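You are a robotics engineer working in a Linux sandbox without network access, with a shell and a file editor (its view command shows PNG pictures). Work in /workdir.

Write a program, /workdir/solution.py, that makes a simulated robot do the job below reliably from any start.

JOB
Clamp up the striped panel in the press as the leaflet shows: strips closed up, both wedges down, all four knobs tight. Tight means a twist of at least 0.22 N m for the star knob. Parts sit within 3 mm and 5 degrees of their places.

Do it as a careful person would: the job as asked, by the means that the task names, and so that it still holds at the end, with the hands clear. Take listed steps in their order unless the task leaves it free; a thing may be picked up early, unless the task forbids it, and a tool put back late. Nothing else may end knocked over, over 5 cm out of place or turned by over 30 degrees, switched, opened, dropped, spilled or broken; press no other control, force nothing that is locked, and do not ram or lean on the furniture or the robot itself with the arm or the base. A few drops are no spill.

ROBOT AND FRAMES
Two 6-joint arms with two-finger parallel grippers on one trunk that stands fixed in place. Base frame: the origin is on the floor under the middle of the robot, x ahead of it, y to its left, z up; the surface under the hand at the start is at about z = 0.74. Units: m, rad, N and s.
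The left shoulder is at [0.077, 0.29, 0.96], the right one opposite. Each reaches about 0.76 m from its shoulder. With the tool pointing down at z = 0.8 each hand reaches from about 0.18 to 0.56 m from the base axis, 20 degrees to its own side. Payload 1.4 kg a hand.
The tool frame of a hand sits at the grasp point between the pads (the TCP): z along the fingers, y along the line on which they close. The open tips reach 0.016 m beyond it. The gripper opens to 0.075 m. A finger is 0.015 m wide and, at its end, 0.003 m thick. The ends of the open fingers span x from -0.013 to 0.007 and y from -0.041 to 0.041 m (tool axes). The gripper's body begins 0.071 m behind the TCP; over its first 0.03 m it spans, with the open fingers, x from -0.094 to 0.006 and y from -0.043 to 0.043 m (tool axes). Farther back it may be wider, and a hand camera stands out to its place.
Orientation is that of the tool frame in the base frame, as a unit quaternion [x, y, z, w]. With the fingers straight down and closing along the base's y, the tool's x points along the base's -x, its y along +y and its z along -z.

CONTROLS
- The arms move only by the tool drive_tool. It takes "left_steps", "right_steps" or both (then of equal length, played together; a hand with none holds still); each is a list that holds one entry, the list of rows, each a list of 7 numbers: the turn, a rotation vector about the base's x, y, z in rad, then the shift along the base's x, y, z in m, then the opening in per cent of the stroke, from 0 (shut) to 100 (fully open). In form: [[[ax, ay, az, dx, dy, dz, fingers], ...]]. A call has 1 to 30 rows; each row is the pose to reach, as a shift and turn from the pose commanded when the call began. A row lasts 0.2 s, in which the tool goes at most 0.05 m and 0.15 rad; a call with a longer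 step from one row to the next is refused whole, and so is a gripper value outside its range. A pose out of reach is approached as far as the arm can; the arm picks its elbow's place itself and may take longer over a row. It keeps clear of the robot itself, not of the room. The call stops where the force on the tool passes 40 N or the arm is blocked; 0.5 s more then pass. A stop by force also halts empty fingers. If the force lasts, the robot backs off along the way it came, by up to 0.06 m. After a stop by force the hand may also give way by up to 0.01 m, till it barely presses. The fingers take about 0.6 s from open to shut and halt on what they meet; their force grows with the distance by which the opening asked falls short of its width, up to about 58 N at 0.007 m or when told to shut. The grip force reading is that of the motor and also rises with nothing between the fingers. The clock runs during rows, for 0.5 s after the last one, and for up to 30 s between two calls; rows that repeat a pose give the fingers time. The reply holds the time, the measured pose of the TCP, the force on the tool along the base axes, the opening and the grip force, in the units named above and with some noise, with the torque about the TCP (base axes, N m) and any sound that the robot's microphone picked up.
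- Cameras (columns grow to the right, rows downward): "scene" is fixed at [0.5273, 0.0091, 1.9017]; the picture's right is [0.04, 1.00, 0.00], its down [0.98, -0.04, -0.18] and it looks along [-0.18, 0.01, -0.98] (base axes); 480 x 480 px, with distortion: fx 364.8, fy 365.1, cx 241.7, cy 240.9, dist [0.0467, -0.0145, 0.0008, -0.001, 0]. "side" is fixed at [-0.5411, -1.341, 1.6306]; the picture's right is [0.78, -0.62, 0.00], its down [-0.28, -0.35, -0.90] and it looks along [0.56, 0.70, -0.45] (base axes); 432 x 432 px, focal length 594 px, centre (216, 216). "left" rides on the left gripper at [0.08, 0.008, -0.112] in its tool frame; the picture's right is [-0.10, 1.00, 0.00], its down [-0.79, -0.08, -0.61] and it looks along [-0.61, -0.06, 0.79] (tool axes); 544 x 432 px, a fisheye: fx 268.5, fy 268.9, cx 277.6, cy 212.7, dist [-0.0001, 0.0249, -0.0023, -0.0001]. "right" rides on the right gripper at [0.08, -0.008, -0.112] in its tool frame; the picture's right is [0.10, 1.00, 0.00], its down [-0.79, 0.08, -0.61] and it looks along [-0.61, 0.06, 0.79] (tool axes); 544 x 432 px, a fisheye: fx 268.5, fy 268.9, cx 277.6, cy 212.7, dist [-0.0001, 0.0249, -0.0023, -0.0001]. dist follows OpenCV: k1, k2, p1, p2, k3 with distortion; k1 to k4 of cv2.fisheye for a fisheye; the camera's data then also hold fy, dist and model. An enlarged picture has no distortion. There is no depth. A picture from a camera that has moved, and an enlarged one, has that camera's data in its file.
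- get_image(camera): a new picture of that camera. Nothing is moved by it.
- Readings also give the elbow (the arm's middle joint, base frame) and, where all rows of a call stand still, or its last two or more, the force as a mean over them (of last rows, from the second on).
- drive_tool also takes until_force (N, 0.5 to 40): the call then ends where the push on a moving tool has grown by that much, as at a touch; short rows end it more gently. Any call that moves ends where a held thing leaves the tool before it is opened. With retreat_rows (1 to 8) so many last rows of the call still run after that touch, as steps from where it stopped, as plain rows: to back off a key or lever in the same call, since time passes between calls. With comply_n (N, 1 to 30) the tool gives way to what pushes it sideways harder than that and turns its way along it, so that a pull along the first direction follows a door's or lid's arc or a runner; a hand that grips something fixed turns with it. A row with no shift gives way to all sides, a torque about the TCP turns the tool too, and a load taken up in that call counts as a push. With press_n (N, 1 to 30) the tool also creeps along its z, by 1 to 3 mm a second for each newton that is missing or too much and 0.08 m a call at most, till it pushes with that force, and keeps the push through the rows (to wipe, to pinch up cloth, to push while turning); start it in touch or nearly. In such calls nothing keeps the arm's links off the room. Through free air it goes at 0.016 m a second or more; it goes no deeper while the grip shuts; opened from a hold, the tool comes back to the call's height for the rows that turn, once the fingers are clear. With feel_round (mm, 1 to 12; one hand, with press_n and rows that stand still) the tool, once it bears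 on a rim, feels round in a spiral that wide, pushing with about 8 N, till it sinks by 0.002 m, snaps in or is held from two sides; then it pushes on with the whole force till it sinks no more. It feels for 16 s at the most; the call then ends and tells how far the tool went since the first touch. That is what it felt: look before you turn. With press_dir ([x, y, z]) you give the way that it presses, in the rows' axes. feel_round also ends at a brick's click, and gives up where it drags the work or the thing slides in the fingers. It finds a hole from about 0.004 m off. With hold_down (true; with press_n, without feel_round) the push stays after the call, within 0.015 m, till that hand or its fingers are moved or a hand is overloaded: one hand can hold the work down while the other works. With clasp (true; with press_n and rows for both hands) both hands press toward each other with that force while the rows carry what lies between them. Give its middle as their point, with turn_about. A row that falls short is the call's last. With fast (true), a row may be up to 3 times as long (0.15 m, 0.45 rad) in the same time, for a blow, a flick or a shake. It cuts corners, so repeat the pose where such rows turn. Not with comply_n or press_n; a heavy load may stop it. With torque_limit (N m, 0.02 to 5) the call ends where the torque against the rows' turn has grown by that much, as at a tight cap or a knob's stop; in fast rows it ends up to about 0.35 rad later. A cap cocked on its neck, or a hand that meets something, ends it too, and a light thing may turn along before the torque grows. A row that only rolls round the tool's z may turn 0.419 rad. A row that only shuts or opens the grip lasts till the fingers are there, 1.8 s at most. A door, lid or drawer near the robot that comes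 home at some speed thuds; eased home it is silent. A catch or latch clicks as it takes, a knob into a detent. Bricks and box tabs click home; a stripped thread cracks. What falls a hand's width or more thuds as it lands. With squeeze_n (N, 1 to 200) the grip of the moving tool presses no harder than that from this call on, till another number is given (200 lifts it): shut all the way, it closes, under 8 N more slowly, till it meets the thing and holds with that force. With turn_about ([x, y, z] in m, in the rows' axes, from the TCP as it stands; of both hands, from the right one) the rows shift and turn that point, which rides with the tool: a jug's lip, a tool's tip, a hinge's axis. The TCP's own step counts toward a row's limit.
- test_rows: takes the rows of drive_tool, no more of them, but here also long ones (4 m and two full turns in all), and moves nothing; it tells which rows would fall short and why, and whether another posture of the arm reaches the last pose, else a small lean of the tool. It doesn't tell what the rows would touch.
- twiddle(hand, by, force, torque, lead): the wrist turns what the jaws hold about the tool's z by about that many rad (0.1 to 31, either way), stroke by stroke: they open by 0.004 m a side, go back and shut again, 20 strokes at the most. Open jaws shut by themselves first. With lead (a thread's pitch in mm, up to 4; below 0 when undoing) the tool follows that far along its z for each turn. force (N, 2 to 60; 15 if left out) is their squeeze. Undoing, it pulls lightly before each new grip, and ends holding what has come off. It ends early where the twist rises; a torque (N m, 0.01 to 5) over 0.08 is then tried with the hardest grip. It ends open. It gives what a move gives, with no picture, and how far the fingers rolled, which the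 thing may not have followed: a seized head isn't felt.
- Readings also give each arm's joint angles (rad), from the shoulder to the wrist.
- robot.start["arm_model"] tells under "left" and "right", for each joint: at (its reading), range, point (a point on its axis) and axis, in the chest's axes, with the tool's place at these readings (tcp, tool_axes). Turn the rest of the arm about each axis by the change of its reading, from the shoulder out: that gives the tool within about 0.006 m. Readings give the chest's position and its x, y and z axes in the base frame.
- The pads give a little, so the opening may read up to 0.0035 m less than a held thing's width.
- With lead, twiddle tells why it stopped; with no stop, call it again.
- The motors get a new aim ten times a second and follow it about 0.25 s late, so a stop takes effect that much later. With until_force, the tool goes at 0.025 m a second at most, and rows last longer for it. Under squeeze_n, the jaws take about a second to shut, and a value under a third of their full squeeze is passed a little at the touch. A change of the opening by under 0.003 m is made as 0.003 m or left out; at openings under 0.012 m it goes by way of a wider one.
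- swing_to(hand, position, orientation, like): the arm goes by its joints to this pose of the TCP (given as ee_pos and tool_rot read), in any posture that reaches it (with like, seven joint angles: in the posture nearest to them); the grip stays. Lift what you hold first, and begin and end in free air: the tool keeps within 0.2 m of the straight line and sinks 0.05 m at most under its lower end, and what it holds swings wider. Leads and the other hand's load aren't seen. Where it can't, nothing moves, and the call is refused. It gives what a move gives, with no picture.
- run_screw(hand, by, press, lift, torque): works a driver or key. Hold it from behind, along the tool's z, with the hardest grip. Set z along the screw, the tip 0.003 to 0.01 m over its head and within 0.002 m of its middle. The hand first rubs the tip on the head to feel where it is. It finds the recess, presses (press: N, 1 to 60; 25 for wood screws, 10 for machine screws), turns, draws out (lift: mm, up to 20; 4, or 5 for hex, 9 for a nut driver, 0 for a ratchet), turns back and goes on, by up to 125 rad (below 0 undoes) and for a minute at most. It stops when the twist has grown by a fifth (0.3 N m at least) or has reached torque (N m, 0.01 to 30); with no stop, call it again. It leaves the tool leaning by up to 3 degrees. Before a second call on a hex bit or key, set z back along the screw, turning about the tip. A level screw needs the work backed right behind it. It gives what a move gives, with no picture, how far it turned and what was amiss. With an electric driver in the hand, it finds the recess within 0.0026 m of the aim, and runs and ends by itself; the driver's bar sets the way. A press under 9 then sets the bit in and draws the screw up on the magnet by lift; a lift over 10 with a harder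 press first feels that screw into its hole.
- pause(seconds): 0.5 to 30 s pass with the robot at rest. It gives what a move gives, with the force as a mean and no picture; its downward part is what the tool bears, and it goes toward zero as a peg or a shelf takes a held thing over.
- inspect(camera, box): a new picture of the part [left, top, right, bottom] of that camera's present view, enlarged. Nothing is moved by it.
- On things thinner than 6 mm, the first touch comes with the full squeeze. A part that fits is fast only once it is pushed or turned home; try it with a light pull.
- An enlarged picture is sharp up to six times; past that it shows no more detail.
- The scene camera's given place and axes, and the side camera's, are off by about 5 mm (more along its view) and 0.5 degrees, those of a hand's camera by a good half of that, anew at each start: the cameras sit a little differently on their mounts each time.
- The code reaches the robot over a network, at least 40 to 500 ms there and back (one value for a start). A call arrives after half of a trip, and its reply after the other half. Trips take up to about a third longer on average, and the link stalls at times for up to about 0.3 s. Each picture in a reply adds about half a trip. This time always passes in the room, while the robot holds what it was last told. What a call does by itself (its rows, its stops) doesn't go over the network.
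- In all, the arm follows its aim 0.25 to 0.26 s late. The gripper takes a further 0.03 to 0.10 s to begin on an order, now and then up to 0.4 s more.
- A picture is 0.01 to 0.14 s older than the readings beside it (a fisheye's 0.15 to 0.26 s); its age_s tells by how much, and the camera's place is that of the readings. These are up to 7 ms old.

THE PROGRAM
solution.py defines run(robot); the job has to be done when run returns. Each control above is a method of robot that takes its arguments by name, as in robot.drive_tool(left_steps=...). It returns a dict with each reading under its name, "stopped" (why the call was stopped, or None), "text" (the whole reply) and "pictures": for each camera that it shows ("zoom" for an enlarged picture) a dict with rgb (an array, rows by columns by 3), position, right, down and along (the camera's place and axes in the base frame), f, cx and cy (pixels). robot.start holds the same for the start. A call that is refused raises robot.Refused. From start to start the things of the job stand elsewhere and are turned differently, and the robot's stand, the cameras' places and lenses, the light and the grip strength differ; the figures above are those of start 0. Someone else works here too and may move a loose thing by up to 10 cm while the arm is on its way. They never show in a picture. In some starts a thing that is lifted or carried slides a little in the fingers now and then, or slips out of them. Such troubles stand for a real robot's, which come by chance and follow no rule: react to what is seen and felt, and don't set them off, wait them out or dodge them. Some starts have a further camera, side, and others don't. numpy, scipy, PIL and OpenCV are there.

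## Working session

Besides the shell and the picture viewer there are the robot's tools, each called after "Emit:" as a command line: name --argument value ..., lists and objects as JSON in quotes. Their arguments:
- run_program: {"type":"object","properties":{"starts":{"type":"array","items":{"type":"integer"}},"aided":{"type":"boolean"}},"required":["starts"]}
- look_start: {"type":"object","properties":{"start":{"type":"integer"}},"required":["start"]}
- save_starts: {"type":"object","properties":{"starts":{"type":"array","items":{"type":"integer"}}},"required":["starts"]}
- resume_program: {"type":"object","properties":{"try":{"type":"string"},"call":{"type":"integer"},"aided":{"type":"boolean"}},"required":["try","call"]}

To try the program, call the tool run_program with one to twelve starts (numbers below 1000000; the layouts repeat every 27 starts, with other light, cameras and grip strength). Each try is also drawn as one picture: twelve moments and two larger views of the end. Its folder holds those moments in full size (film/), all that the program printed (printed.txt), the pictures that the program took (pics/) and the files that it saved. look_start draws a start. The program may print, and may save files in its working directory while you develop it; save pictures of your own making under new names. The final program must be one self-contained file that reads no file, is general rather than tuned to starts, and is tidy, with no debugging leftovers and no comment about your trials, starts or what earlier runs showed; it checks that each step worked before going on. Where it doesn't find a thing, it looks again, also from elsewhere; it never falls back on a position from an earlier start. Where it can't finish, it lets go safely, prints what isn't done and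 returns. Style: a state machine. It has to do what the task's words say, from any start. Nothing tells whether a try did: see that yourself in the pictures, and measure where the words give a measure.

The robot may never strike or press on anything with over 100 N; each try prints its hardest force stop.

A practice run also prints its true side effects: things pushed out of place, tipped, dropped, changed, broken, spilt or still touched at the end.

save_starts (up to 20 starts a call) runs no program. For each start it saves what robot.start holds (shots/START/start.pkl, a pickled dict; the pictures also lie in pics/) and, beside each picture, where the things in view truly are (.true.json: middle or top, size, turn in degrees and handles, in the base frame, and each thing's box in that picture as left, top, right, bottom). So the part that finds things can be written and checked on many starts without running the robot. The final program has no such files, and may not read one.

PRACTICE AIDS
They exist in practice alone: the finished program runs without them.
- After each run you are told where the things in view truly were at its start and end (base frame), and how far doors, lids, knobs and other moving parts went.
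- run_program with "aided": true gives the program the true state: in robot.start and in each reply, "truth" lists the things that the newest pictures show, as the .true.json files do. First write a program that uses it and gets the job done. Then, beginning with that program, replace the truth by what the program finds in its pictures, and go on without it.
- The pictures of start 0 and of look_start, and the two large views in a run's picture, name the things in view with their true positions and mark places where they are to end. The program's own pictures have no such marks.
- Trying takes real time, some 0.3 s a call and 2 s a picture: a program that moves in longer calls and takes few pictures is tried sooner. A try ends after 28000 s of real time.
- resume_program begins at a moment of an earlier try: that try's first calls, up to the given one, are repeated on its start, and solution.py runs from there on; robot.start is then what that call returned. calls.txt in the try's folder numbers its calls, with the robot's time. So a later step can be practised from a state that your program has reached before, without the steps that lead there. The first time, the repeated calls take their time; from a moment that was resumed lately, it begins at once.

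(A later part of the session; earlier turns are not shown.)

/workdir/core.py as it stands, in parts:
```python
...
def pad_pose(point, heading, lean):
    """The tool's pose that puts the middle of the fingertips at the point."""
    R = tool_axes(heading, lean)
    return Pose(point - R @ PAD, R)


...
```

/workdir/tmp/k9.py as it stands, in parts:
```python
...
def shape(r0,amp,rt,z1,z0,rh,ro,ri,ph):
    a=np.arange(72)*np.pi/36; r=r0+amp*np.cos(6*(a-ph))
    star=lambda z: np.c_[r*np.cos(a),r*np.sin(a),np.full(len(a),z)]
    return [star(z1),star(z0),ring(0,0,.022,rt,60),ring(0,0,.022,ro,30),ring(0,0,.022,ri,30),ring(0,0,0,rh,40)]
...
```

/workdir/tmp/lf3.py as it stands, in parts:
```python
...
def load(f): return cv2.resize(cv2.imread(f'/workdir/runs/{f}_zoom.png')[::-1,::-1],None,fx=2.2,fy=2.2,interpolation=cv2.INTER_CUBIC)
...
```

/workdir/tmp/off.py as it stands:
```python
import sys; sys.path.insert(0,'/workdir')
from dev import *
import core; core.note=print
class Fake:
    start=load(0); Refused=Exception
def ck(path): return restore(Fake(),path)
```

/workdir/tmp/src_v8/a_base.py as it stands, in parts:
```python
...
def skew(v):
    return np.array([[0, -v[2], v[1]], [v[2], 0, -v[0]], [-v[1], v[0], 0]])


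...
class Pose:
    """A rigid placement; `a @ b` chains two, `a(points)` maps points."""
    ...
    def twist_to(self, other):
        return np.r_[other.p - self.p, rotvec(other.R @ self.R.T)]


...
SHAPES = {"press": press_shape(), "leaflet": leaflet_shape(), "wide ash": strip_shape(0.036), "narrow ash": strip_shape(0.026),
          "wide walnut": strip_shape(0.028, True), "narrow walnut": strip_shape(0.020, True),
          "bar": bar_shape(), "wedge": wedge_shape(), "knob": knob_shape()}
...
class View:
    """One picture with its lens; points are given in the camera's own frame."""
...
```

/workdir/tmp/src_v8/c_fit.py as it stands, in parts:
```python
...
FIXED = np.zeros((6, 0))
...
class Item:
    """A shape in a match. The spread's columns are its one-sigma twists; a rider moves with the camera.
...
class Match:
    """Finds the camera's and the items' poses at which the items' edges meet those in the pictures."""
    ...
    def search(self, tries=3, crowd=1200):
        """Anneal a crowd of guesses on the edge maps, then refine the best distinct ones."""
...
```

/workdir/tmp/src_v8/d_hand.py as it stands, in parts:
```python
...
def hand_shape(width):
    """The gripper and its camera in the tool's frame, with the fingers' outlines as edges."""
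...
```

View /workdir/tmp/o1.png

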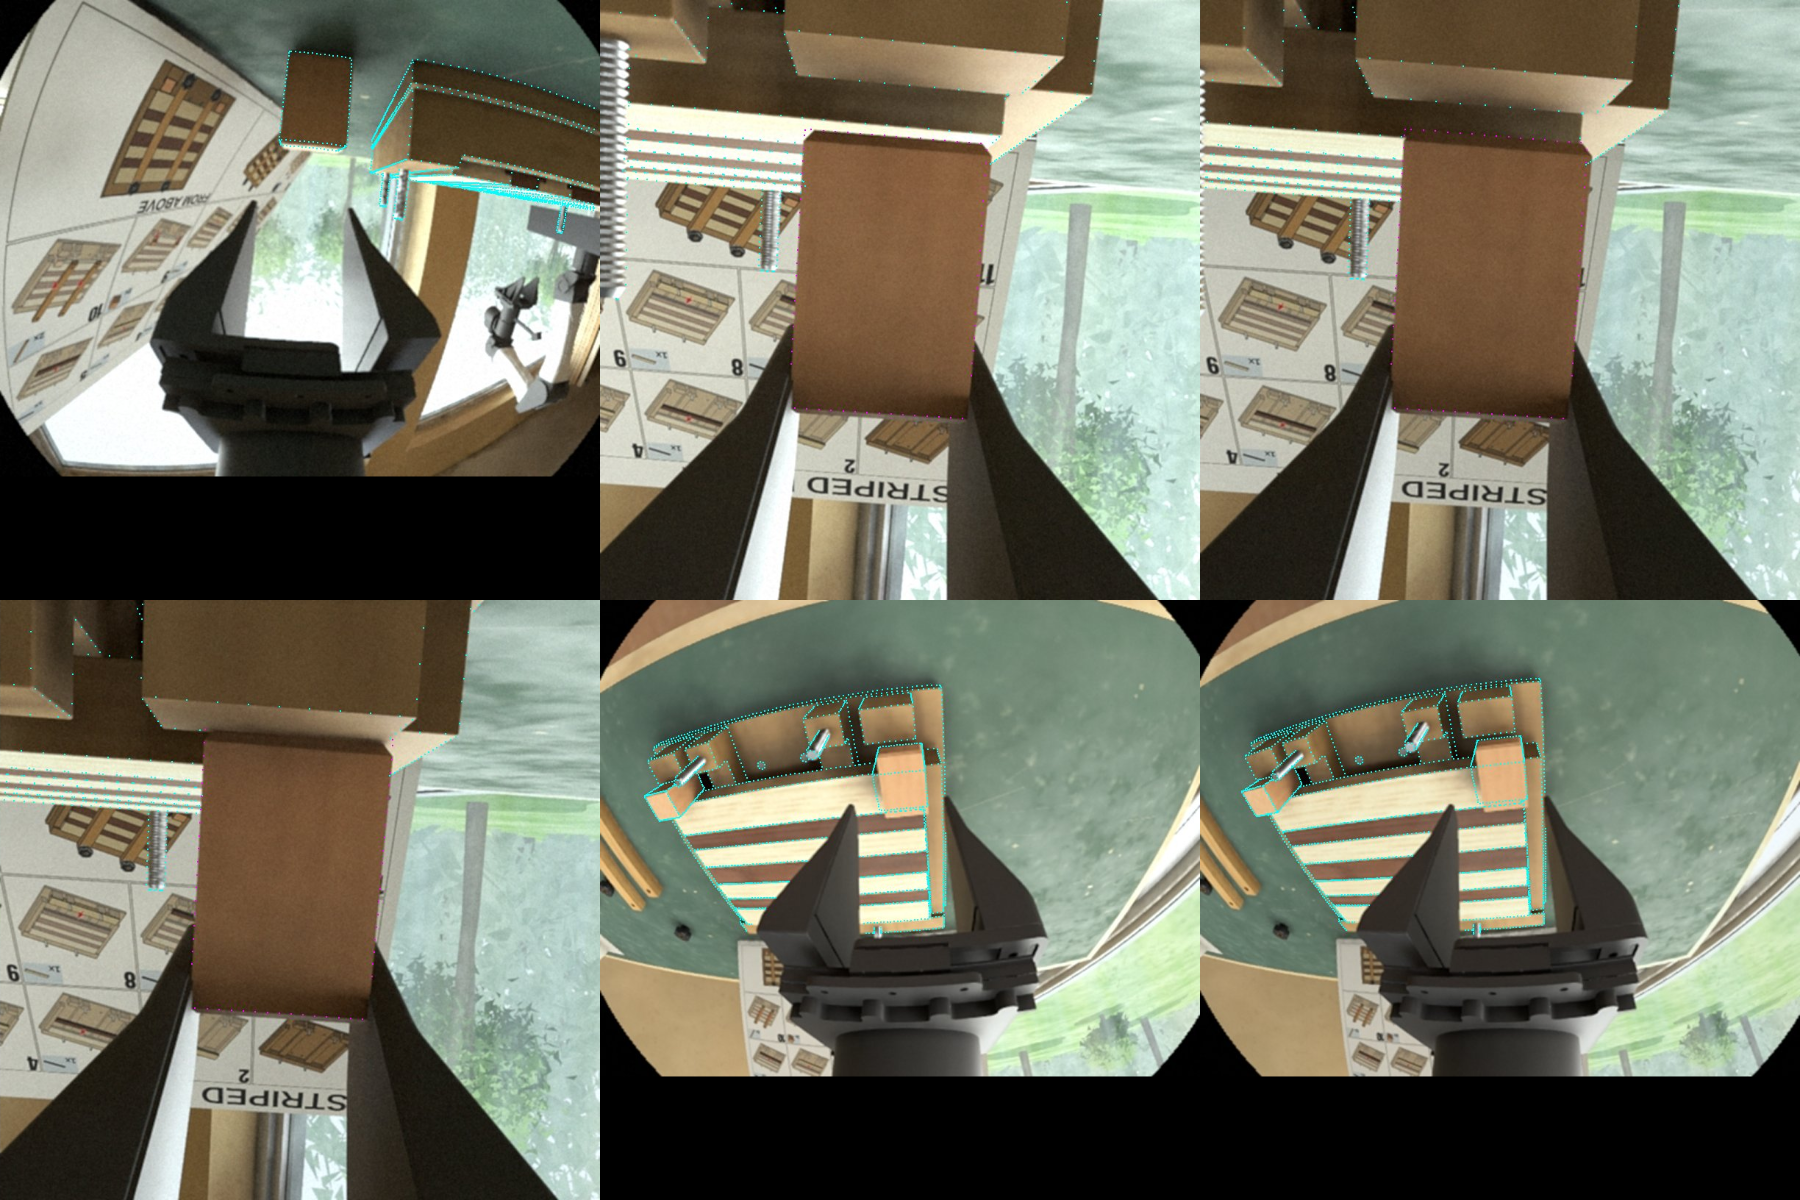

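View /workdir/tmp/o2.png

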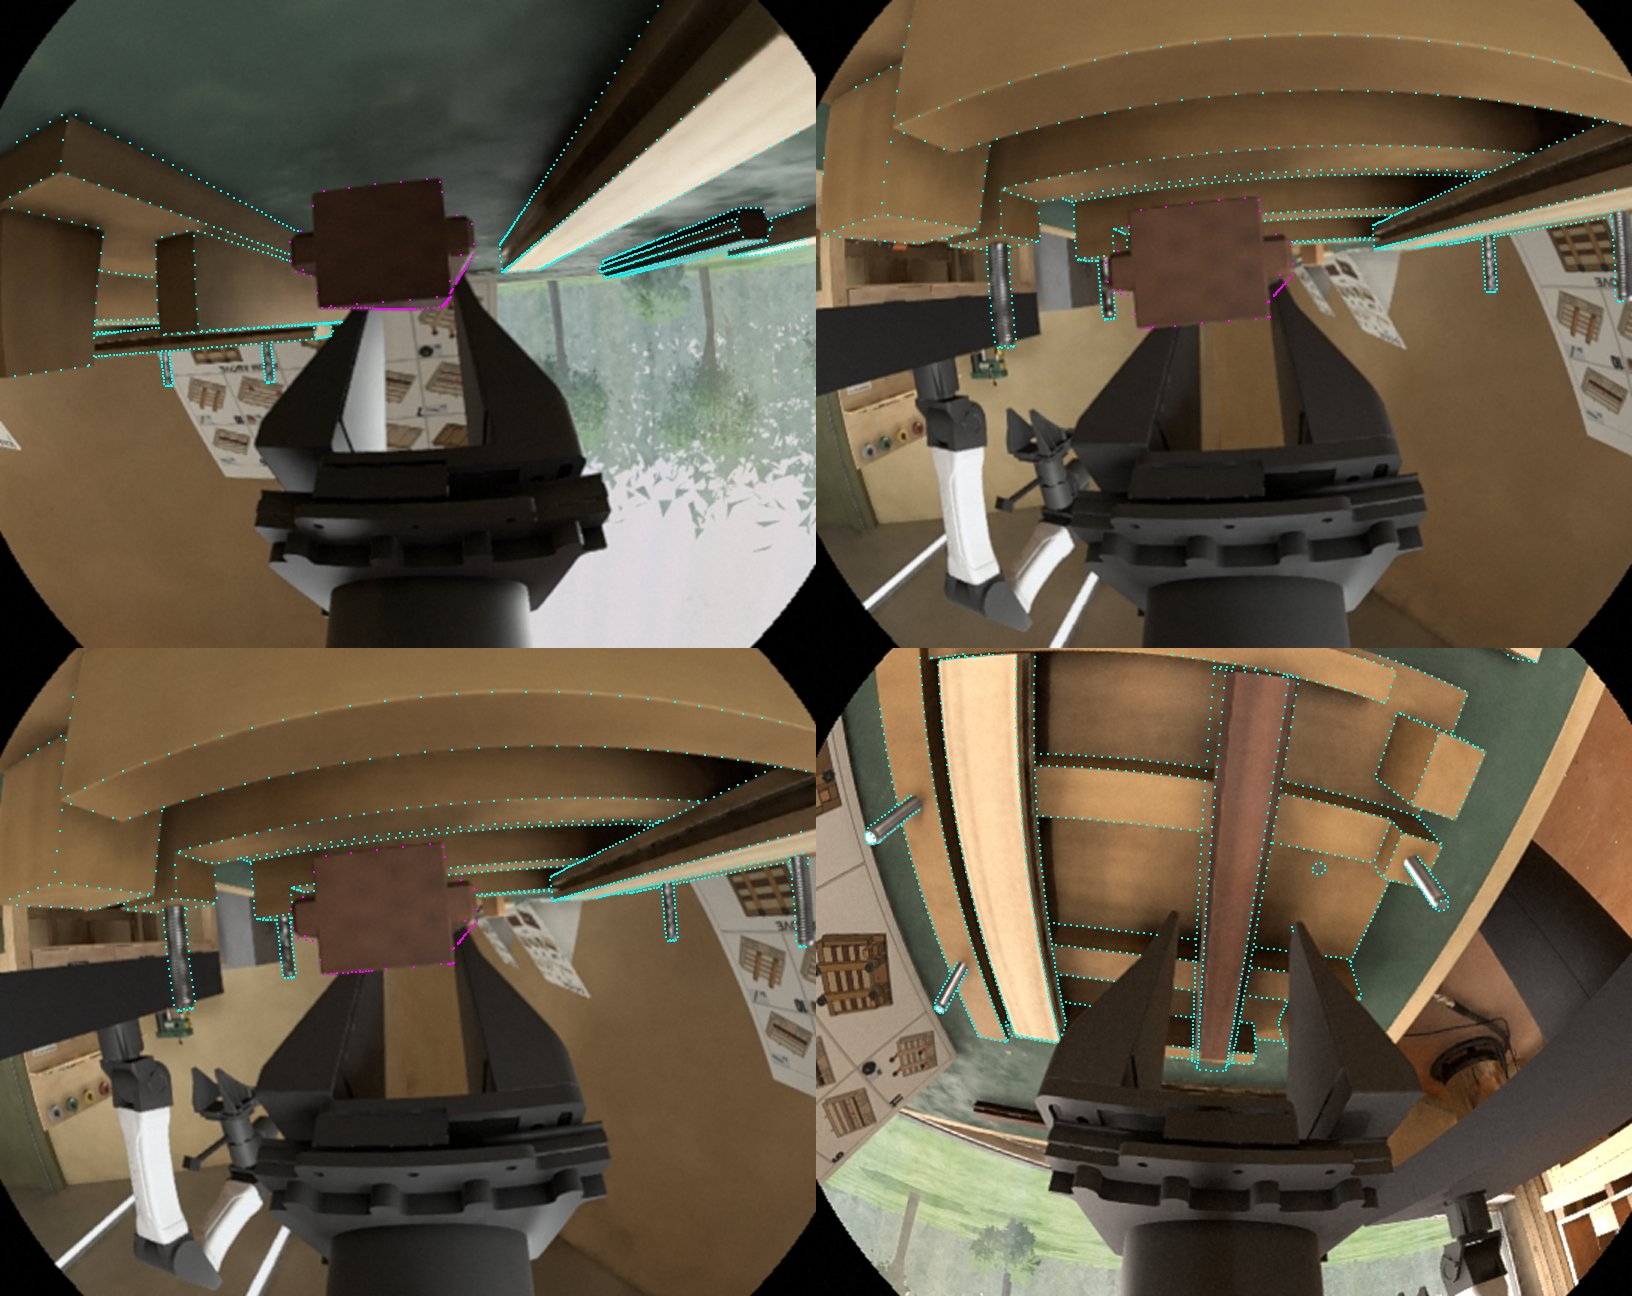

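```bash
cd /workdir; grep -n "class Thing" -A62 src/a_base.py; cat runs/05[5-9]_*/notes.txt runs/06[13]_*/notes.txt | grep -E "^FETCH.*direct" | sed -E 's/FETCH (wide |narrow )?([a-z]*) (left|right) lean ([-0-9.]*).*/\2 \4/; s/ash|walnut/strip/' | sort | uniq -c | awk '{a[$2]=a[$2]" "$3":"$1} END{for(k in a) print k,a[k]}'; grep -n -B3 -A3 "pic 76$" runs/063_start431/notes.txt | cut -c1-120
```

```text
wedge  0.0:2 0.15:57 0.3:20 0.45:27 0.6:6 0.72:14 0.84:8 1.11:1
strip  0.0:6 0.15:366 0.3:5 0.45:22 0.6:1 0.72:3 0.93:25
knob  0.0:9 0.15:39 0.3:19 0.45:19 0.6:17 0.72:46 0.84:32 0.93:34
bar  0.15:77 0.3:4 0.45:9 0.6:2 0.72:5 0.93:15
782-gripped wedge 0.029 0.03 off [ 2.14 -0.08  1.48]
783-move right 3 dq [-0.35  5.74  4.08  4.45  0.26  1.63] dp [-2.38 -1.23 -5.94] F [-0.8  0.7 -2.4] [-0.02 -0.02  0.  ] 
784-look right agree 0.8333 cam [ 0.26 -0.27 -0.3  -0.05  0.01 -0.53] [('press', 139, 0.77, 0.0), ('wide ash', 66, 1.0, 
785:  pic 76
786-  grasp change [  0.91   0.14  -1.23   0.99 -10.1    1.83]
787-move right 20 dq [-2.34 -5.55 14.4  -8.3  -2.57 -4.57] dp [-0.12 -2.19 -1.21] F [-2.  -5.1  0.9] [-0.08  0.06  0.08]
788-look right agree 0.895 cam [ 0.3   0.14 -0.05 -3.81  0.17 -0.32] [('press', 531, 0.85, 0.0), ('wide ash', 99, 0.95, 
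```

```bash
cd /workdir; grep -n "wedge\|WEDGE" src/e_survey.py | cut -c1-200; sed -n '/def find_loose/,$p' src/e_survey.py | head -120
```

```text
5:WEIGHT = {"wide ash": 1.0, "narrow ash": 0.65, "wide walnut": 0.8, "narrow walnut": 0.6, "bar": 1.0, "wedge": 0.2, "knob": 0.2}
6:COUNT = {"wide ash": 2, "narrow ash": 2, "wide walnut": 1, "narrow walnut": 2, "bar": 2, "wedge": 2, "knob": 4}
13:TOPPLED = {"wedge": [(np.pi / 2, 0), (1.416, np.pi), (np.pi / 2, np.pi / 2), (np.pi / 2, -np.pi / 2), (np.pi, 0)],
133:        self.tones["wedge"] = foreign - self.tones["walnut"]
163:        filled, around = np.maximum(own, foreign)[inner], (foreign if thing.kind == "wedge" else np.minimum(own, foreign))[outer & ~inner]
295:        for kind in ("knob", "wedge"):
    def find_loose(self, press, placed):
        """The leaflet, the parts not yet in the press, and whatever else is on the mat; places that gave trouble count for less."""
        found = self.find_leaflet(press)
        plan = Plan(self.views, self.camera, press.pose.p[:2] - [0.27, 0.66], 0.018)
        for thing in [press] + placed + found:
            plan.known |= plan.shadow(thing.shape, thing.pose, 2)
        taken = np.zeros(plan.known.shape, bool)

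        def wanted(kind):
            return sum(other.kind == kind for other in found + placed) < COUNT[kind]

        def long(shifts, turns):
            woods = {kind.split()[-1] for kind in COUNT if kind not in TOPPLED and wanted(kind)}
            rods = [(wood, pose) for wood in sorted(woods) for pose in plan.rods(wood, 0.272 if wood == "bar" else 0.24)]
            return [(kind, pose @ Pose.flat(shift, 0, 0, turn) @ rest, lying(0.004, 0.015)) for wood, pose in rods
                    for kind in COUNT if kind.endswith(wood) and wanted(kind) for shift, turn, rest in product(shifts, turns, RESTS[kind])]

        def standing(kind):
            if kind == "knob":
                return [(kind, pose, lying(0.0015, 0.3)) for pose in plan.rings()]
            return [(kind, pose, lying(0.003, 0.2)) for place in plan.lumps(kind, 0.014)
                    for pose in all_round(place + 0.015 * (self.camera.p - place) * [1, 1, 0], [Pose()])]

        def toppled(kind):
            places = plan.lumps(kind, 0.014) + [pose.p for pose in plan.rings() if kind == "knob"]
            return [(kind, pose, lying(0.004, 0.2)) for place in places for pose in all_round(place, RESTS[kind][1:])]

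        def choose(guesses, least):
            rated = []
            for kind, pose, spread in guesses:
                thing, agree = self.fit(kind, pose, spread, [press] + found)
                doubts = sum(np.linalg.norm(place - thing.place) < 0.05 for place in self.doubted)
                rated.append((agree + plan.fills(thing) - 0.1 * thing.toppled - 0.15 * doubts, thing))
                note("  guess", kind, thing.pose.p[:2] * 1e3, round(np.degrees(thing.pose.yaw)), round(agree, 2), round(plan.fills(thing), 2))  #D
            for quality, thing in sorted(rated, key=lambda e: -e[0]):
                if quality > least and wanted(thing.kind) and taken[plan.shadow(thing.shape, thing.pose)].mean() < 0.4:
                    found.append(thing)
                    thing.quality = quality  #D
                    taken[plan.shadow(thing.shape, thing.pose)] = True
                    plan.known |= plan.shadow(thing.shape, thing.pose, 1)

        choose(long([0], [0]), 1.5)
        choose(long([-0.012, 0, 0.012], [-0.07, -0.035, 0, 0.035, 0.07]), 1.0)
        for kind in ("knob", "wedge"):
            choose(standing(kind), 1.5)
        choose([guess for kind in TOPPLED if wanted(kind) for guess in standing(kind) + toppled(kind)], 1.0)
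        self.plan = plan  #D
        self.mat = faces(np.r_[plan.outline - Z, plan.outline + Z])
        return found + [Thing("stranger", Pose(), prism(outline, 0.12)) for outline in plan.strangers()]
```

```bash
cd /workdir; sed -n 1,100p src/e_survey.py | cut -c1-190; grep -n "def note" -A4 dev.py src/a_base.py | head; grep -n "class Counted" -A16 dev.py | cut -c1-200; grep -c "^CALL" runs/063_start431/notes.txt
```

```text
# ---------------------------------------------------------------- surveying the bench

WEIGHT = {"wide ash": 1.0, "narrow ash": 0.65, "wide walnut": 0.8, "narrow walnut": 0.6, "bar": 1.0, "wedge": 0.2, "knob": 0.2}
COUNT = {"wide ash": 2, "narrow ash": 2, "wide walnut": 1, "narrow walnut": 2, "bar": 2, "wedge": 2, "knob": 4}
CELL = 0.002
# Each wood against the mat, in logarithms: its brightness, its red over green and its green over blue.
WOODS = {"ash": (0.84, 0.22, 0.06), "walnut": (0.03, 0.40, 0.04), "bar": (0.53, 0.36, 0.25)}


# The tilts toward +x, each after a spin, at which a small part comes to rest when it topples.
TOPPLED = {"wedge": [(np.pi / 2, 0), (1.416, np.pi), (np.pi / 2, np.pi / 2), (np.pi / 2, -np.pi / 2), (np.pi, 0)],
           "knob": [(np.pi / 4, np.pi / 6), (np.pi / 2, np.pi / 6), (np.pi, np.pi / 6)]}


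def grounded(shape, R):
    """The pose with that turn in which the shape lies on z = 0, centred over the origin."""
    return Pose(-(R @ shape.middle) * [1, 1, 0] - (shape.skin @ R[2]).min() * Z, R)


def rests(kind):
    """The ways in which a part can lie: as it should, and then toppled or, if it is long, on its edge."""
    turns = [rot(tilt * Y) @ rot(spin * Z) for tilt, spin in TOPPLED[kind]] if kind in TOPPLED else [rot(np.pi / 2 * X)]
    return [Pose()] + [grounded(SHAPES[kind], R) for R in turns]


RESTS = {kind: rests(kind) for kind in WEIGHT}


def all_round(place, rests, turns=8):
    """Poses on the level place for each of the rests, turned every way."""
    return [Pose.flat(*place, 2 * np.pi * k / turns) @ rest for rest in rests for k in range(turns)]


class Thing:
    def __init__(self, kind, pose, shape=None):
        self.kind, self.pose, self.shape, self.weight = kind, pose, shape or SHAPES[kind], WEIGHT.get(kind, 0)
        self.sighted = self.examined = self.groove_known = self.settled = False
        self.misses, self.stud, self.turned, self.twist, self.drag = 0, None, 0.0, 0.0, []

    @property
    def doubt(self):
        """How far off its pose may be; less once a hand's camera has sighted it."""
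        return lying(0.001, 0.0003 / self.shape.radius + 0.003) * (1 if self.sighted else 2.5) if self.weight else FIXED

    @property
    def middle(self):
        return self.pose(self.shape.middle)

    @property
    def rest(self):
        """How the thing lies: its pose in a level frame under it."""
        return min(RESTS[self.kind], key=lambda rest: (self.pose @ rest.inv).tilt)

    @property
    def toppled(self):
        return self.rest.tilt > 0

    @property
    def place(self):
        return (self.pose @ self.rest.inv).p

    @property
    def off_bench(self):
        return self.place[2] > BENCH + 0.006

    def holds(self, points):
        return np.any([depth_in(self.pose.inv(points), solid) > 0 for solid in self.shape.solids], 0)

    def gap(self, shape, pose, beyond):
        """How near another shape at that pose comes to this thing."""
        return gap_between(self.shape, shape, self.pose.inv @ pose, beyond)


def grid(reach_x, reach_y, step):
    return np.array([[x, y, 0] for x in np.arange(-reach_x, reach_x, step) for y in np.arange(-reach_y, reach_y, step)])


def sweep(view, camera, shape, poses, shifts):
    """The one of the poses, with the one of the shifts, at which the shape's edges best meet those in the picture."""
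    best = (-1, None)
    for pose in poses:
        eye = pose.inv(camera.p)
        P, T = shape.edges(eye)
        keep = np.flatnonzero(~shape.hides(P, eye))
        keep = keep[::len(keep) // 150 + 1]
        C = camera.inv(pose(P[keep]))
        tangent = np.einsum("nij,nj->ni", view.gradient(C), T[keep] @ pose.R.T @ camera.R)
        facing = np.round(np.arctan2(tangent[:, 0], -tangent[:, 1]) * 8 / np.pi).astype(int) % 8
        uv = np.round(view.pixels(C + (shifts @ camera.R)[:, None])).astype(int).clip(0, view.size - 1)
        score = np.exp(-view.edge_maps[facing, uv[..., 1], uv[..., 0]] ** 2 / 3).mean(1)
        best = max(best, (score.max(), pose.shifted(shifts[score.argmax()])), key=lambda e: e[0])
    return best[1]


def prism(outline, height):
    """An upright solid on the bench over the outline."""
    foot = outline * [1, 1, 0] + BENCH * Z
    return Shape(curves=[line_samples(a + height * Z, b + height * Z, 0.01) for a, b in zip(foot, np.roll(foot, 1, 0))],
src/a_base.py:12:def note(*a): print(*[round(float(x), 4) if isinstance(x, (float, np.floating)) else x for x in a], file=open("notes.txt", "a"))  #D
src/a_base.py-13-
src/a_base.py-14-# ---------------------------------------------------------------- geometry
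src/a_base.py-15-
src/a_base.py-16-X, Y, Z = np.eye(3)
20:class Counted:
21-    def __init__(s,robot,n=0): s._r,s.n,s.start,s.Refused=robot,n,robot.start,robot.Refused; s.last=robot.start
22-    def __getattr__(s,k):
23-        f=getattr(s._r,k)
24-        def g(**kw):
25-            s.n+=1; r=f(**kw)
26-            if 'clock' in r: s.last=r
27-            extra=[l for l in r['text'].split('\n') if any(w in l.lower() for w in ('sound','click','thud','crack','heard','stopp','short'))]
28-            if extra or k in('twiddle',): note('CALL',s.n,k,extra if k!='twiddle' else r['text'][:300])
29-            return r
30-        return g
31-def checkpoint(job,name):
32-    r=job.robot; job.robot=None
33-    for h in job.hands: h.robot=None
34-    pickle.dump((job,r.n,DEV.n),open(f'ck_{name}.pkl','wb')); attach(job,r); note('CHECKPOINT',name,'call',r.n,'clock',r.last.get('clock'))
35-def attach(job,r):
36-    job.robot=r
0
```

```bash
cd /workdir; sed -n 1,19p dev.py | cut -c1-200; grep -n "class View" -A78 src/a_base.py | cut -c1-170; grep -n "class Shape" -A50 src/a_base.py | cut -c1-170
```

```text
import sys,pickle,time,json; sys.path.insert(0,'/workdir')
from core import *
from tools_m import *
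np.set_printoptions(precision=2,suppress=True,linewidth=190,legacy="1.25")
KIND={'wide ash strip':'wide ash','narrow ash strip':'narrow ash','wide walnut strip':'wide walnut','narrow walnut strip':'narrow walnut','oak clamping bar':'bar','press wedge':'wedge','star knob':'kn
def true_things(T):
    out=[]
    for t in T:
        k=KIND.get(t['name'])
        if k: out.append((k,Pose.flat(t['centre'][0],t['centre'][1],t['foot_top_z'][0],np.radians(t['yaw'])+(np.pi/2 if k=='bar' else np.pi/6 if k=='knob' else 0))))
    return out
def draw(m,k=0,scale=2,crop=None):
    v=m.views[k]; im=cv2.resize(v.rgb,None,fx=scale,fy=scale,interpolation=cv2.INTER_CUBIC)
    for item,view,P,T,w in m.groups:
        if view is v:
            for u,w_ in (v.pixels(item.local(P))+.5)*scale-.5:
                if 1<=u<im.shape[1]-1 and 0<=w_<im.shape[0]-1: im[max(int(w_+.5)-1,0):int(w_+.5)+1,int(u+.5)-1:int(u+.5)+1]=(0,255,255) if not item.rides else (255,0,255)
    return im
import os,traceback
266:class View:
267-    """One picture with its lens; points are given in the camera's own frame."""
268-
269-    def __init__(self, picture):
270-        u, _, v = np.linalg.svd(np.array([picture["right"], picture["down"], picture["along"]], float).T)
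271-        self.given = Pose(picture["position"], u @ v)
272-        self.rgb = np.asarray(picture["rgb"])
273-        self.focal = np.array([picture["f"], picture.get("fy", picture["f"])], float)
274-        self.centre = np.array([picture["cx"], picture["cy"]], float)
275-        self.dist = np.array(picture.get("dist", np.zeros(5)), float)
276-        self.fisheye = picture.get("model") == "fisheye"
277-        self.size = np.array(self.rgb.shape[1::-1])
278-        self._smooth = self._maps = None
279-
280-    def pixels(self, C):
281-        k, xy = self.dist, C[..., :2]
282-        if self.fisheye:
283-            r = np.linalg.norm(xy, axis=-1)
284-            t = np.arctan2(r, C[..., 2])
285-            s = t * t
286-            n = xy * (t * (1 + s * (k[0] + s * (k[1] + s * (k[2] + s * k[3])))) / np.maximum(r, 1e-9))[..., None]
287-        else:
288-            n = xy / np.maximum(C[..., 2:], 1e-4)
289-            s = np.minimum((n * n).sum(-1, keepdims=True), 2)
290-            n = n * (1 + s * (k[0] + s * (k[1] + s * k[4])) + 2 * (n @ k[[3, 2]])[..., None]) + s * k[[3, 2]]
291-        return n * self.focal + self.centre
292-
293-    def shows(self, C, margin=4):
294-        uv = self.pixels(C)
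295-        inside = (C[..., 2] > 0.03) & np.all((uv > margin) & (uv < self.size - 1 - margin), -1)
296-        return inside & (np.linalg.norm(uv - self.centre, axis=-1) < 1.1 * self.focal[0]) if self.fisheye else inside
297-
298-    def gradient(self, C):
299-        """Pixels per metre of a point's motion: N x 2 x 3."""
300-        uv = self.pixels(C)
301-        return np.stack([(self.pixels(C + 1e-5 * e) - uv) / 1e-5 for e in (X, Y, Z)], -1)
302-
303-    @property
304-    def smooth(self):
305-        if self._smooth is None:
306-            self._smooth = cv2.GaussianBlur(np.sqrt(self.rgb.astype(np.float32) + 8) * 16, (0, 0), 0.7)
307-        return self._smooth
308-
309-    @property
310-    def edge_maps(self):
311-        """For each of eight normal directions, the distance to the nearest edge that has it."""
312-        if self._maps is None:
313-            image = cv2.GaussianBlur(self.smooth, (0, 0), 0.8)
314-            gx, gy = cv2.Sobel(image, -1, 1, 0), cv2.Sobel(image, -1, 0, 1)
315-            size = np.hypot(gx, gy)
316-            best = size.argmax(2)[..., None]
317-            gx, gy = (np.take_along_axis(g, best, 2)[..., 0] for g in (gx, gy))
318-            low = max(12.0, 3.0 * np.percentile(size.max(2), 30))
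319-            edge = cv2.Canny(gx.astype(np.int16), gy.astype(np.int16), low, 1.8 * low, L2gradient=True) > 0
320-            direction = np.arctan2(gy, gx) * 8 / np.pi
321-            self._maps = np.stack([cv2.distanceTransform(
322-                np.uint8(~(edge & (np.abs(wrap(direction - k, 8)) < 1.1))), cv2.DIST_L2, 3) for k in range(8)])
323-        return self._maps
324-
325-    def edge_peaks(self, uv, normal, reach, keep=3):
326-        """Offsets and strengths of the clearest colour steps along each normal."""
327-        s = np.arange(-reach - 1.5, reach + 1.51, 0.5)
328-        along = np.c_[-normal[:, 1], normal[:, 0]]
329-        profile = 0
330-        for side in (-1.5, 0, 1.5):
331-            g = ((uv + side * along)[:, None] + s[:, None] * normal[:, None]).astype(np.float32)
332-            profile = profile + cv2.remap(self.smooth, g[..., 0], g[..., 1], cv2.INTER_CUBIC, borderMode=cv2.BORDER_REPLICATE)
333-        step = np.linalg.norm(profile[:, 2:] - profile[:, :-2], axis=2) / 5.2
334-        a, b, c = step[:, :-2], step[:, 1:-1], step[:, 2:]
335-        strength = np.where((b > a) & (b >= c) & (b > 2.5), b, 0)
336-        offset = s[2:-2] + np.clip(0.25 * (a - c) / np.minimum(a - 2 * b + c, -1e-6), -0.5, 0.5)
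337-        order = np.argsort(-strength, 1)[:, :keep]
338-        return np.take_along_axis(offset, order, 1), np.take_along_axis(strength, order, 1)
128:class Shape:
129-    """Convex solids, and points with tangents on the edges that a camera can see; rims show only in outline."""
130-
131-    def __init__(self, boxes=(), curves=(), studs=(), solids=(), rims=(), step=0.004):
132-        self.studs, self.rims = studs, rims
133-        self.solids = [faces(corners) for corners in boxes]
134-        parts = [self._real(*line_samples(c[a], c[b], step)) for c in boxes for a, b in BOX_EDGES] + list(curves)
135-        self.P, self.T = (np.concatenate(x) for x in zip(*parts))
136-        others = [post(x, y, r * 0.97, z0, z1) for x, y, r, z0, z1 in studs] + list(solids)
137-        self.solids += [faces(corners) for corners in others]
138-        self.pieces = list(boxes) + others
139-        self.corners = np.concatenate(self.pieces)
140-        self.skin = np.concatenate([self.corners, self.P] + [P for P, _ in rims])
141-        self.low, self.high = self.corners.min(0), self.corners.max(0)
142-        self.middle = (self.low + self.high) / 2
143-        self.radius = np.linalg.norm(self.corners - self.middle, axis=1).max()
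144-
145-    def _real(self, P, T):
146-        """Drop edge points that lie inside the union of the boxes or on a flat part of its skin."""
147-        u = unit(np.cross(T, [0.36, 0.48, 0.8]))
148-        a = (np.arange(16) * np.pi / 8 + 0.1)[:, None, None]
149-        around = P + 3e-4 * (np.cos(a) * u + np.sin(a) * np.cross(T, u))
150-        filled = np.any([depth_in(around, s) > 0 for s in self.solids], 0).sum(0)
151-        keep = (np.abs(filled - 8) > 1) & (filled < 15)
152-        return P[keep], T[keep]
153-
154-    def edges(self, eye):
155-        """The fixed edges and the outlines of the round studs as seen from the eye."""
156-        parts = [(self.P, self.T)]
157-        for P, T in self.rims:
158-            outline = ~self.hides(P, 2 * P - eye)
159-            parts.append((P[outline], T[outline]))
160-        for x, y, r, z0, z1 in self.studs:
161-            toward = np.arctan2(eye[1] - y, eye[0] - x)
162-            half = np.arccos(r / max(np.hypot(eye[0] - x, eye[1] - y), 1.01 * r))
163-            for a in (toward - half, toward + half):
164-                u, v = x + r * np.cos(a), y + r * np.sin(a)
165-                parts.append(line_samples((u, v, z0), (u, v, z1), 0.0025))
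166-        return tuple(np.concatenate(x) for x in zip(*parts))
167-
168-    def gap(self, points, beyond):
169-        """About how near the points come to this shape; anything over `beyond` is not told apart."""
170-        points = points[np.all((points > self.low - beyond) & (points < self.high + beyond), 1)]
171-        return min(beyond, *(-depth_in(points, s).max() for s in self.solids)) if len(points) else beyond
172-
173-    def hides(self, points, eye):
174-        """Which of the points this shape covers from the eye (all in its own frame)."""
175-        D = eye - points
176-        along = np.clip(((self.middle - points) * D).sum(1) / (D * D).sum(1), 0, 1)
177-        near = np.flatnonzero(np.linalg.norm(points + along[:, None] * D - self.middle, axis=1) < self.radius)
178-        covered = np.zeros(len(points), bool)
```

```bash
cd /workdir; cat > tmp/wd.py <<'E'
import sys; sys.path.insert(0,'/workdir/tmp')
from off import *
from PIL import Image
def pic(p):
    d=json.load(open(p[:-4]+'.json')); d['rgb']=np.array(Image.open(p).convert('RGB')); return d
def looks(run):
    """yield records of looks in SET_WEDGE states"""
    L=open(run+'/notes.txt').read().splitlines()
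    hp=sorted((int(os.path.basename(p).split('_')[0]),p) for p in glob.glob(run+'/pics/*.png'))
    byn={}
    for n,p in hp: byn.setdefault(n,[]).append(p)
    state=None; out=[]
    for i,l in enumerate(L):
        if l.startswith('STATE'):
            state,call=l.split()[1],int(l.split()[2]); queue=[(n,p) for n,p in hp if n>call and p.endswith(('left.png','right.png'))]; fetch=None; stage=''
        if state!='SET_WEDGE': continue
        if l.startswith('FETCH'): fetch=l; stage='pick'
        if l.startswith('gripped'): stage='held'
        if 'wedge in' in l: stage='in'
        if l.startswith('look '):
            n,p=queue.pop(0); z=[q for q in byn.get(n+1,[]) if q.endswith('zoom.png')]
            held=i+2<len(L) and 'grasp change' in L[i+2]
            out.append(dict(run=run,ck=f'{os.path.basename(run)}/ck_{call}.pkl',hand=l.split()[1],pic=p,zoom=z[0] if z else None,held=held,fetch=fetch,stage=stage,m=L[i+1].split()[-1],line=l))
    return out
if __name__=='__main__':
    R=[]
    for run in sorted(sum([glob.glob(f'/workdir/runs/{r}_start*') for r in ('055','056','057','058','059','061','063')],[])):
        if os.path.exists(run+'/notes.txt'):
            try: R+=looks(run)
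            except Exception as e: print(run,e)
    print(len(R),sum(r['held'] for r in R),sum(not r['pic'].endswith(r['hand']+'.png') for r in R))
    pickle.dump(R,open('/workdir/tmp/wlooks.pkl','wb'))
E
python tmp/wd.py; cat runs/063_start431/pics/$(ls runs/063_start431/pics | grep zoom.json | tail -1) | head -c 600
```

```text
1140 712 562
{"position": [0.5121, 0.1582, 0.8609], "right": [0.4605, 0.8853, 0.0642], "down": [-0.0248, -0.0594, 0.9979], "along": [0.8874, -0.4612, -0.0054], "f": 724.8, "cx": 263.9, "cy": 375.7, "age_s": 0.165}
```

```bash
cd /workdir; ls runs/063_start431/pics | grep png | sort -n | awk -F_ '$1>=303 && $1<335' | tr '\n' ' '; sed -n 304,335p runs/063_start431/calls.txt | tr '\n' ';'
```

```text
303_left.png 306_left.png 309_left.png 310_zoom.png 313_left.png 319_left.png 323_left.png 329_left.png 332_left.png 304 514.4 s drive_tool;305 515.2 s swing_to;306 521.1 s drive_tool;307 522.3 s pause;308 522.5 s get_image;309 524.6 s drive_tool;310 525.5 s drive_tool;311 526.3 s drive_tool;312 527.4 s drive_tool;313 528.7 s drive_tool;314 529.9 s pause;315 530.1 s get_image;316 530.3 s inspect;317 535.3 s drive_tool;318 536.5 s pause;319 536.6 s get_image;320 536.9 s inspect;321 539.1 s drive_tool;322 540.1 s drive_tool;323 541.4 s drive_tool;324 548.4 s drive_tool;325 550.0 s drive_tool;326 551.2 s pause;327 551.4 s get_image;328 553.4 s drive_tool;329 554.4 s drive_tool;330 555.5 s drive_tool;331 556.8 s drive_tool;332 558.0 s pause;333 558.1 s get_image;334 558.4 s inspect;335 565.2 s drive_tool;
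```

```bash
cd /workdir; python - <<'E'
import re
s=open('tmp/wd.py').read()
a=s.index("    hp=sorted"); b=s.index("if __name__")
s=s[:a]+'''    hp=sorted((int(os.path.basename(p).split('_')[0]),p) for p in glob.glob(run+'/pics/*.png') if not os.path.basename(p).startswith('000'))
    hands=[k for k,(n,p) in enumerate(hp) if p.endswith(('left.png','right.png'))]
    small=lambda im: cv2.resize(im,(68,54),interpolation=cv2.INTER_AREA).astype(float)
    cache={}
    def th(k):
        if k not in cache: cache[k]=small(cv2.imread(hp[k][1]))
        return cache[k]
    state=None; out=[]; count=-1
    for i,l in enumerate(L):
        if l.startswith('STATE'):
            state,call=l.split()[1],int(l.split()[2]); fetch=None; stage=''
        if l.startswith('look '): count+=1
        if state!='SET_WEDGE': continue
        if l.startswith('FETCH'): fetch=l; stage='pick'
        if l.startswith('gripped'): stage='held'
        if l.startswith('look '):
            m=int(L[i+1].split()[-1]); ref=small(cv2.imread(f'{run}/m{m:03d}.jpg')[:648,:816])
            cand=hands[count:count+12]
            if not cand: continue
            k=min(cand,key=lambda k:np.abs(th(k)-ref).mean())
            if np.abs(th(k)-ref).mean()>4: print('?',run,m); continue
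            z=hp[k+1][1] if k+1<len(hp) and hp[k+1][1].endswith('zoom.png') and cv2.imread(f'{run}/m{m:03d}.jpg').shape[1]>816 else None
            held=i+2<len(L) and 'grasp change' in L[i+2]
            out.append(dict(run=run,ck=f'{os.path.basename(run)}/ck_{call}.pkl',hand=l.split()[1],pic=hp[k][1],zoom=z,held=held,fetch=fetch,stage=stage,m=m,line=l))
    return out
'''+s[b:]
open('tmp/wd.py','w').write(s)
E
python tmp/wd.py 2>&1 | tail -5
```

```text
1140 712 0
```

```bash
cd /workdir; cat > tmp/wt.py <<'E'
import sys; sys.path.insert(0,'/workdir/tmp')
from wd import *
core.note=lambda *a:None
R=[r for r in pickle.load(open('/workdir/tmp/wlooks.pkl','rb')) if r['held'] and r['zoom'] and r['fetch'] and 'direct' in r['fetch'] and '] 0.0 ' in r['fetch']]
seen={}; sel=[]
for r in R:
    key=(r['run'],r['fetch']); seen[key]=seen.get(key,0)+1
    if seen[key] in (1,2,3): r['k']=seen[key]; sel.append(r)
part=int(sys.argv[1]); mounts={}
def chamfered(c=0.001):
    return SHAPES['wedge']
out=[]
for r in sel[part::2]:
    if r['ck'] not in mounts:
        job=pickle.load(open('/workdir/runs/'+r['ck'],'rb'))[0]; mounts[r['ck']]={h.name:h.mount for h in job.hands}
    mount=mounts[r['ck']][r['hand']]; lean=float(r['fetch'].split('lean')[1].split()[0])
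    views=[View(pic(r['pic'])),View(pic(r['zoom']))]
    # zoom's axes relative to the plain picture
    res=[]
    for k in (0,2):
        grasp=pad_pose(np.array([0,0,0.042]),k*np.pi/2,lean).inv
        slip=np.block([[np.eye(3), skew(PAD-grasp.p)],[np.zeros((3,3)),np.eye(3)]])
        it=Item(SHAPES['wedge'],grasp,slip@SLIP,rides=True); f=Item(hand_shape(0.029),Pose(),rides=True,measured=False)
        m=Match(views,mount,FIXED,[it,f]).search(3,720)
        res.append((it.agree,it.firm,it.seen,grasp.twist_to(it.pose)[4]*1e3,m.score))
    out.append((r,lean,res))
pickle.dump(out,open(f'/workdir/tmp/wt{part}.pkl','wb'))
E
grep -n "zoom\|given" src/a_base.py src/c_fit.py src/d_hand.py | head; time (python tmp/wt.py 0 & python tmp/wt.py 1; wait)
cat > tmp/wr.py <<'E'
import pickle,numpy as np,os
O=sum([pickle.load(open(f'/workdir/tmp/wt{p}.pkl','rb')) for p in (0,1)],[])
bad=lambda r:(os.path.basename(r['run']),) in [] or ('063_start426' in r['run'] and r['m']>90) or ('063_start431' in r['run'] and r['m']>74) or ('063_start427' in r['run'] and r['m']>74)
for lean in sorted({o[1] for o in O}):
    d=np.array([[o[2][0][0]-o[2][1][0],o[2][0][4]-o[2][1][4],o[2][0][0]] for o in O if o[1]==lean and not bad(o[0])])
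    if len(d): print(lean,len(d),'dagree pct',np.percentile(d[:,0],[0,5,25,50,75]).round(2),'dscore',np.percentile(d[:,1],[0,5,25,50,75]).round(2),'agree',np.median(d[:,2]).round(2))
for o in O:
    if bad(o[0]): print(os.path.basename(o[0]['run']),o[0]['m'],o[1],np.round(o[2],2).tolist())
E
python tmp/wr.py
```

```text
src/a_base.py:267:    """One picture with its lens; points are given in the camera's own frame."""
src/a_base.py:271:        self.given = Pose(picture["position"], u @ v)
src/d_hand.py:122:    def picture(self, zoom=None):
src/d_hand.py:123:        if zoom is None:
src/d_hand.py:125:        return View(self.robot.inspect(camera=self.name, box=zoom)["pictures"]["zoom"])
0.0 6 dagree pct [0.05 0.05 0.08 0.17 0.27] dscore [0.09 0.1  0.11 0.18 0.27] agree 0.91
0.15 138 dagree pct [-0.18 -0.06  0.04  0.15  0.24] dscore [-0.15 -0.04  0.06  0.15  0.24] agree 0.77
0.3 57 dagree pct [-0.14 -0.06  0.    0.05  0.17] dscore [-0.11 -0.04  0.01  0.07  0.17] agree 0.77
0.45 45 dagree pct [-0.14 -0.07  0.04  0.14  0.21] dscore [-0.12 -0.05  0.05  0.14  0.22] agree 0.79
0.6 15 dagree pct [-0.11 -0.08  0.03  0.14  0.18] dscore [-0.1  -0.07  0.05  0.15  0.19] agree 0.77
0.72 36 dagree pct [-0.1  -0.09 -0.04  0.03  0.2 ] dscore [-0.1  -0.09 -0.03  0.03  0.21] agree 0.69
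0.84 21 dagree pct [-0.09  0.05  0.13  0.16  0.28] dscore [-0.09  0.05  0.12  0.18  0.29] agree 0.87
063_start426 96 0.45 [[0.82, 0.24, 87.0, 131.9, 0.78], [0.83, 0.22, 87.0, -5.48, 0.8]]
063_start426 98 0.45 [[0.79, 0.28, 90.0, 160.95, 0.75], [0.91, 0.8, 86.0, 4.36, 0.88]]
063_start427 75 1.11 [[0.84, 0.51, 70.0, 45.36, 0.83], [0.93, 0.8, 67.0, 13.85, 0.92]]
063_start427 77 1.11 [[0.79, 0.39, 70.0, 39.24, 0.78], [0.85, 0.61, 67.0, 22.02, 0.84]]
063_start431 76 0.84 [[0.57, 0.12, 88.0, 9.31, 0.56], [0.62, 0.13, 88.0, -33.07, 0.62]]
063_start431 78 0.84 [[0.78, 0.36, 88.0, 96.93, 0.77], [0.85, 0.37, 88.0, -31.48, 0.85]]
063_start426 97 0.45 [[0.78, 0.29, 89.0, 108.35, 0.75], [0.8, 0.19, 89.0, -12.02, 0.78]]
063_start427 76 1.11 [[0.76, 0.39, 70.0, 36.7, 0.75], [0.87, 0.67, 67.0, 19.0, 0.86]]
063_start431 77 0.84 [[0.89, 0.57, 88.0, 96.65, 0.87], [0.93, 0.8, 88.0, -32.14, 0.92]]
real	0m29.349s
user	0m54.264s
sys	0m1.073s
```

```bash
cd /workdir; python - <<'E'
import glob,re,numpy as np
for f in sorted(glob.glob('runs/05[3-9]_*/notes.txt')+glob.glob('runs/06*/notes.txt')):
    fetch=None;k=0
    for l in open(f):
        if l.startswith('FETCH'): fetch=l.split('cost')[0]; k=0
        if 'grasp change' in l and fetch and 'wedge' not in fetch and 'knob' not in fetch:
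            k+=1
            g=np.array(re.search(r'\[(.*)\]',l).group(1).split(),float)
            if np.abs(g[:3]).max()>2.5 or abs(g[4])>35: print(f[5:17],fetch[6:],k,g.round(1).tolist())
E
grep -c RELAY runs/05[3-9]_*/notes.txt runs/06*/notes.txt | grep -v ":0"
```

```text
054_start272 narrow walnut left lean 0.3   1 [-2.9, 3.7, -0.6, -45.1, 10.9, 10.1]
054_start277 narrow walnut left lean 0.15   1 [-3.2, 0.2, 0.5, -25.6, -11.4, 5.3]
054_start286 narrow walnut left lean 0.72   1 [14.8, -2.8, 13.6, -8.1, -8.7, 2.6]
054_start286 wide ash left lean 0.93   1 [5.5, 0.2, 6.0, -7.7, 63.4, -0.8]
055_start294 wide ash left lean 0.45   2 [2.6, 0.0, 3.1, -1.6, 73.1, 0.6]
055_start294 narrow walnut left lean 0.3   1 [-6.0, 0.4, 1.4, -14.2, 3.4, -4.3]
055_start294 bar right lean 0.15   2 [6.0, 0.5, 11.4, 5.4, 220.3, -12.6]
055_start298 wide ash left lean 0.15   1 [-3.5, -0.2, -1.2, 3.1, 5.4, -1.9]
055_start298 narrow walnut left lean 0.0   1 [-0.3, 1.0, 5.4, -331.1, 26.6, 16.2]
055_start298 narrow ash right lean 0.15   2 [2.2, -0.2, 1.7, 1.5, 37.8, 1.6]
055_start298 narrow ash left lean 0.15   2 [1.4, 0.2, 2.5, 1.0, 59.5, -5.9]
058_start300 wide ash left lean 0.15   2 [1.0, 0.2, 1.2, 0.9, 39.1, -0.3]
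058_start302 narrow ash right lean 0.15   2 [2.9, -0.2, 5.0, 3.1, 87.8, 3.0]
058_start304 bar right lean 0.15   1 [-2.9, 0.0, 0.9, -6.4, 2.5, -3.8]
058_start305 narrow walnut left lean 0.15   1 [-1.0, 0.4, 0.6, 6.2, -36.3, -2.6]
058_start307 narrow ash right lean 0.15   1 [-3.0, -0.2, -0.7, -1.5, -3.8, 0.9]
058_start307 narrow walnut left lean 0.15   2 [1.0, 0.3, 1.0, -5.9, 40.0, -7.2]
058_start308 narrow walnut left lean 0.15   2 [1.4, 0.6, 2.8, -37.0, 67.9, -1.2]
058_start308 bar right lean 0.15   2 [1.7, -0.2, 7.5, 10.4, 84.3, 1.3]
058_start311 narrow ash left lean 0.93   1 [5.4, -0.1, 6.2, 6.5, 69.0, -0.6]
058_start311 narrow ash left lean 0.93   2 [-8.6, 0.2, -8.4, -7.0, -66.6, -0.4]
058_start311 narrow ash left lean 0.93   4 [4.1, 0.0, 3.0, 0.5, 28.3, 2.2]
059_start312 narrow ash left lean 0.15   2 [4.3, -0.0, -0.7, 1.9, 4.0, 0.4]
059_start313 wide ash left lean 0.93   2 [1.5, 0.0, 0.3, -0.8, 39.9, 1.9]
059_start313 wide ash left lean 0.93   1 [4.4, -0.2, 5.2, 5.3, 64.3, 4.0]
059_start316 wide ash left lean 0.93   1 [4.3, 0.0, 2.7, -2.2, 39.4, 1.0]
059_start317 wide ash left lean 0.15   2 [1.0, 0.1, 1.4, 0.8, 40.4, -0.0]
059_start325 narrow walnut left lean 0.15   2 [2.5, -0.5, 3.5, -14.3, 41.2, 8.8]
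059_start325 narrow walnut left lean 0.0   1 [0.1, -5.4, -0.2, 213.0, 5.4, -10.7]
059_start325 narrow walnut left lean 0.0   2 [0.7, 5.7, -6.8, -313.8, -60.2, -7.0]
059_start325 narrow walnut left lean 0.0   5 [-0.3, 0.1, 7.6, 24.3, 23.8, 17.2]
061_start415 wide walnut right lean 0.15   1 [-2.7, -0.5, 0.1, 1.6, -3.3, 11.6]
061_start418 narrow walnut left lean 0.15   2 [3.0, 0.0, 4.1, -14.8, 80.6, 3.9]
061_start421 narrow ash left lean 0.93   1 [5.9, -0.2, 4.9, 5.2, 59.7, -4.6]
061_start421 wide ash left lean 0.93   1 [3.5, -0.1, 3.1, 3.8, 33.6, 2.0]
061_start421 wide ash left lean 0.93   1 [2.8, -0.1, 3.0, 4.0, 40.8, 1.8]
061_start421 wide ash left lean 0.93   2 [0.4, 0.1, -1.7, -1.9, 44.5, -2.6]
063_start424 narrow walnut left lean 0.93   2 [-3.7, -0.1, -3.2, 5.6, -14.1, -5.2]
063_start429 bar right lean 0.45   2 [1.2, 0.1, 2.0, -0.3, 49.6, -0.4]
063_start431 bar right lean 0.93   1 [3.8, 0.2, 4.5, 0.8, 45.5, -5.1]
063_start432 wide walnut right lean 0.15   2 [0.4, -0.2, 1.0, 0.2, 35.4, 3.3]
063_start433 narrow ash left lean 0.15   2 [6.3, 0.0, -1.2, 0.0, 1.6, 0.2]
063_start433 narrow walnut left lean 0.0   1 [0.3, 2.3, 5.4, -399.0, 0.4, -11.0]
063_start434 narrow walnut left lean 0.3   1 [0.6, -2.6, 7.2, 232.9, 4.2, -73.5]
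063_start434 narrow walnut left lean 0.3   2 [-0.6, -0.1, -6.5, 21.8, -2.3, -8.6]
063_start434 bar right lean 0.15   2 [0.9, 0.0, 1.9, -0.1, 47.7, 0.0]
063_start434 bar right lean 0.15   3 [2.4, 0.2, 4.3, 5.0, 74.7, -4.9]
063_start435 bar right lean 0.15   2 [1.5, 0.2, 4.3, 9.9, 58.1, -5.4]
063_start435 bar right lean 0.93   1 [-5.0, 0.6, -0.8, -12.8, -26.9, -0.6]
runs/058_start302/notes.txt:1
runs/058_start311/notes.txt:1
runs/059_start312/notes.txt:1
runs/059_start325/notes.txt:2
runs/063_start424/notes.txt:3
```

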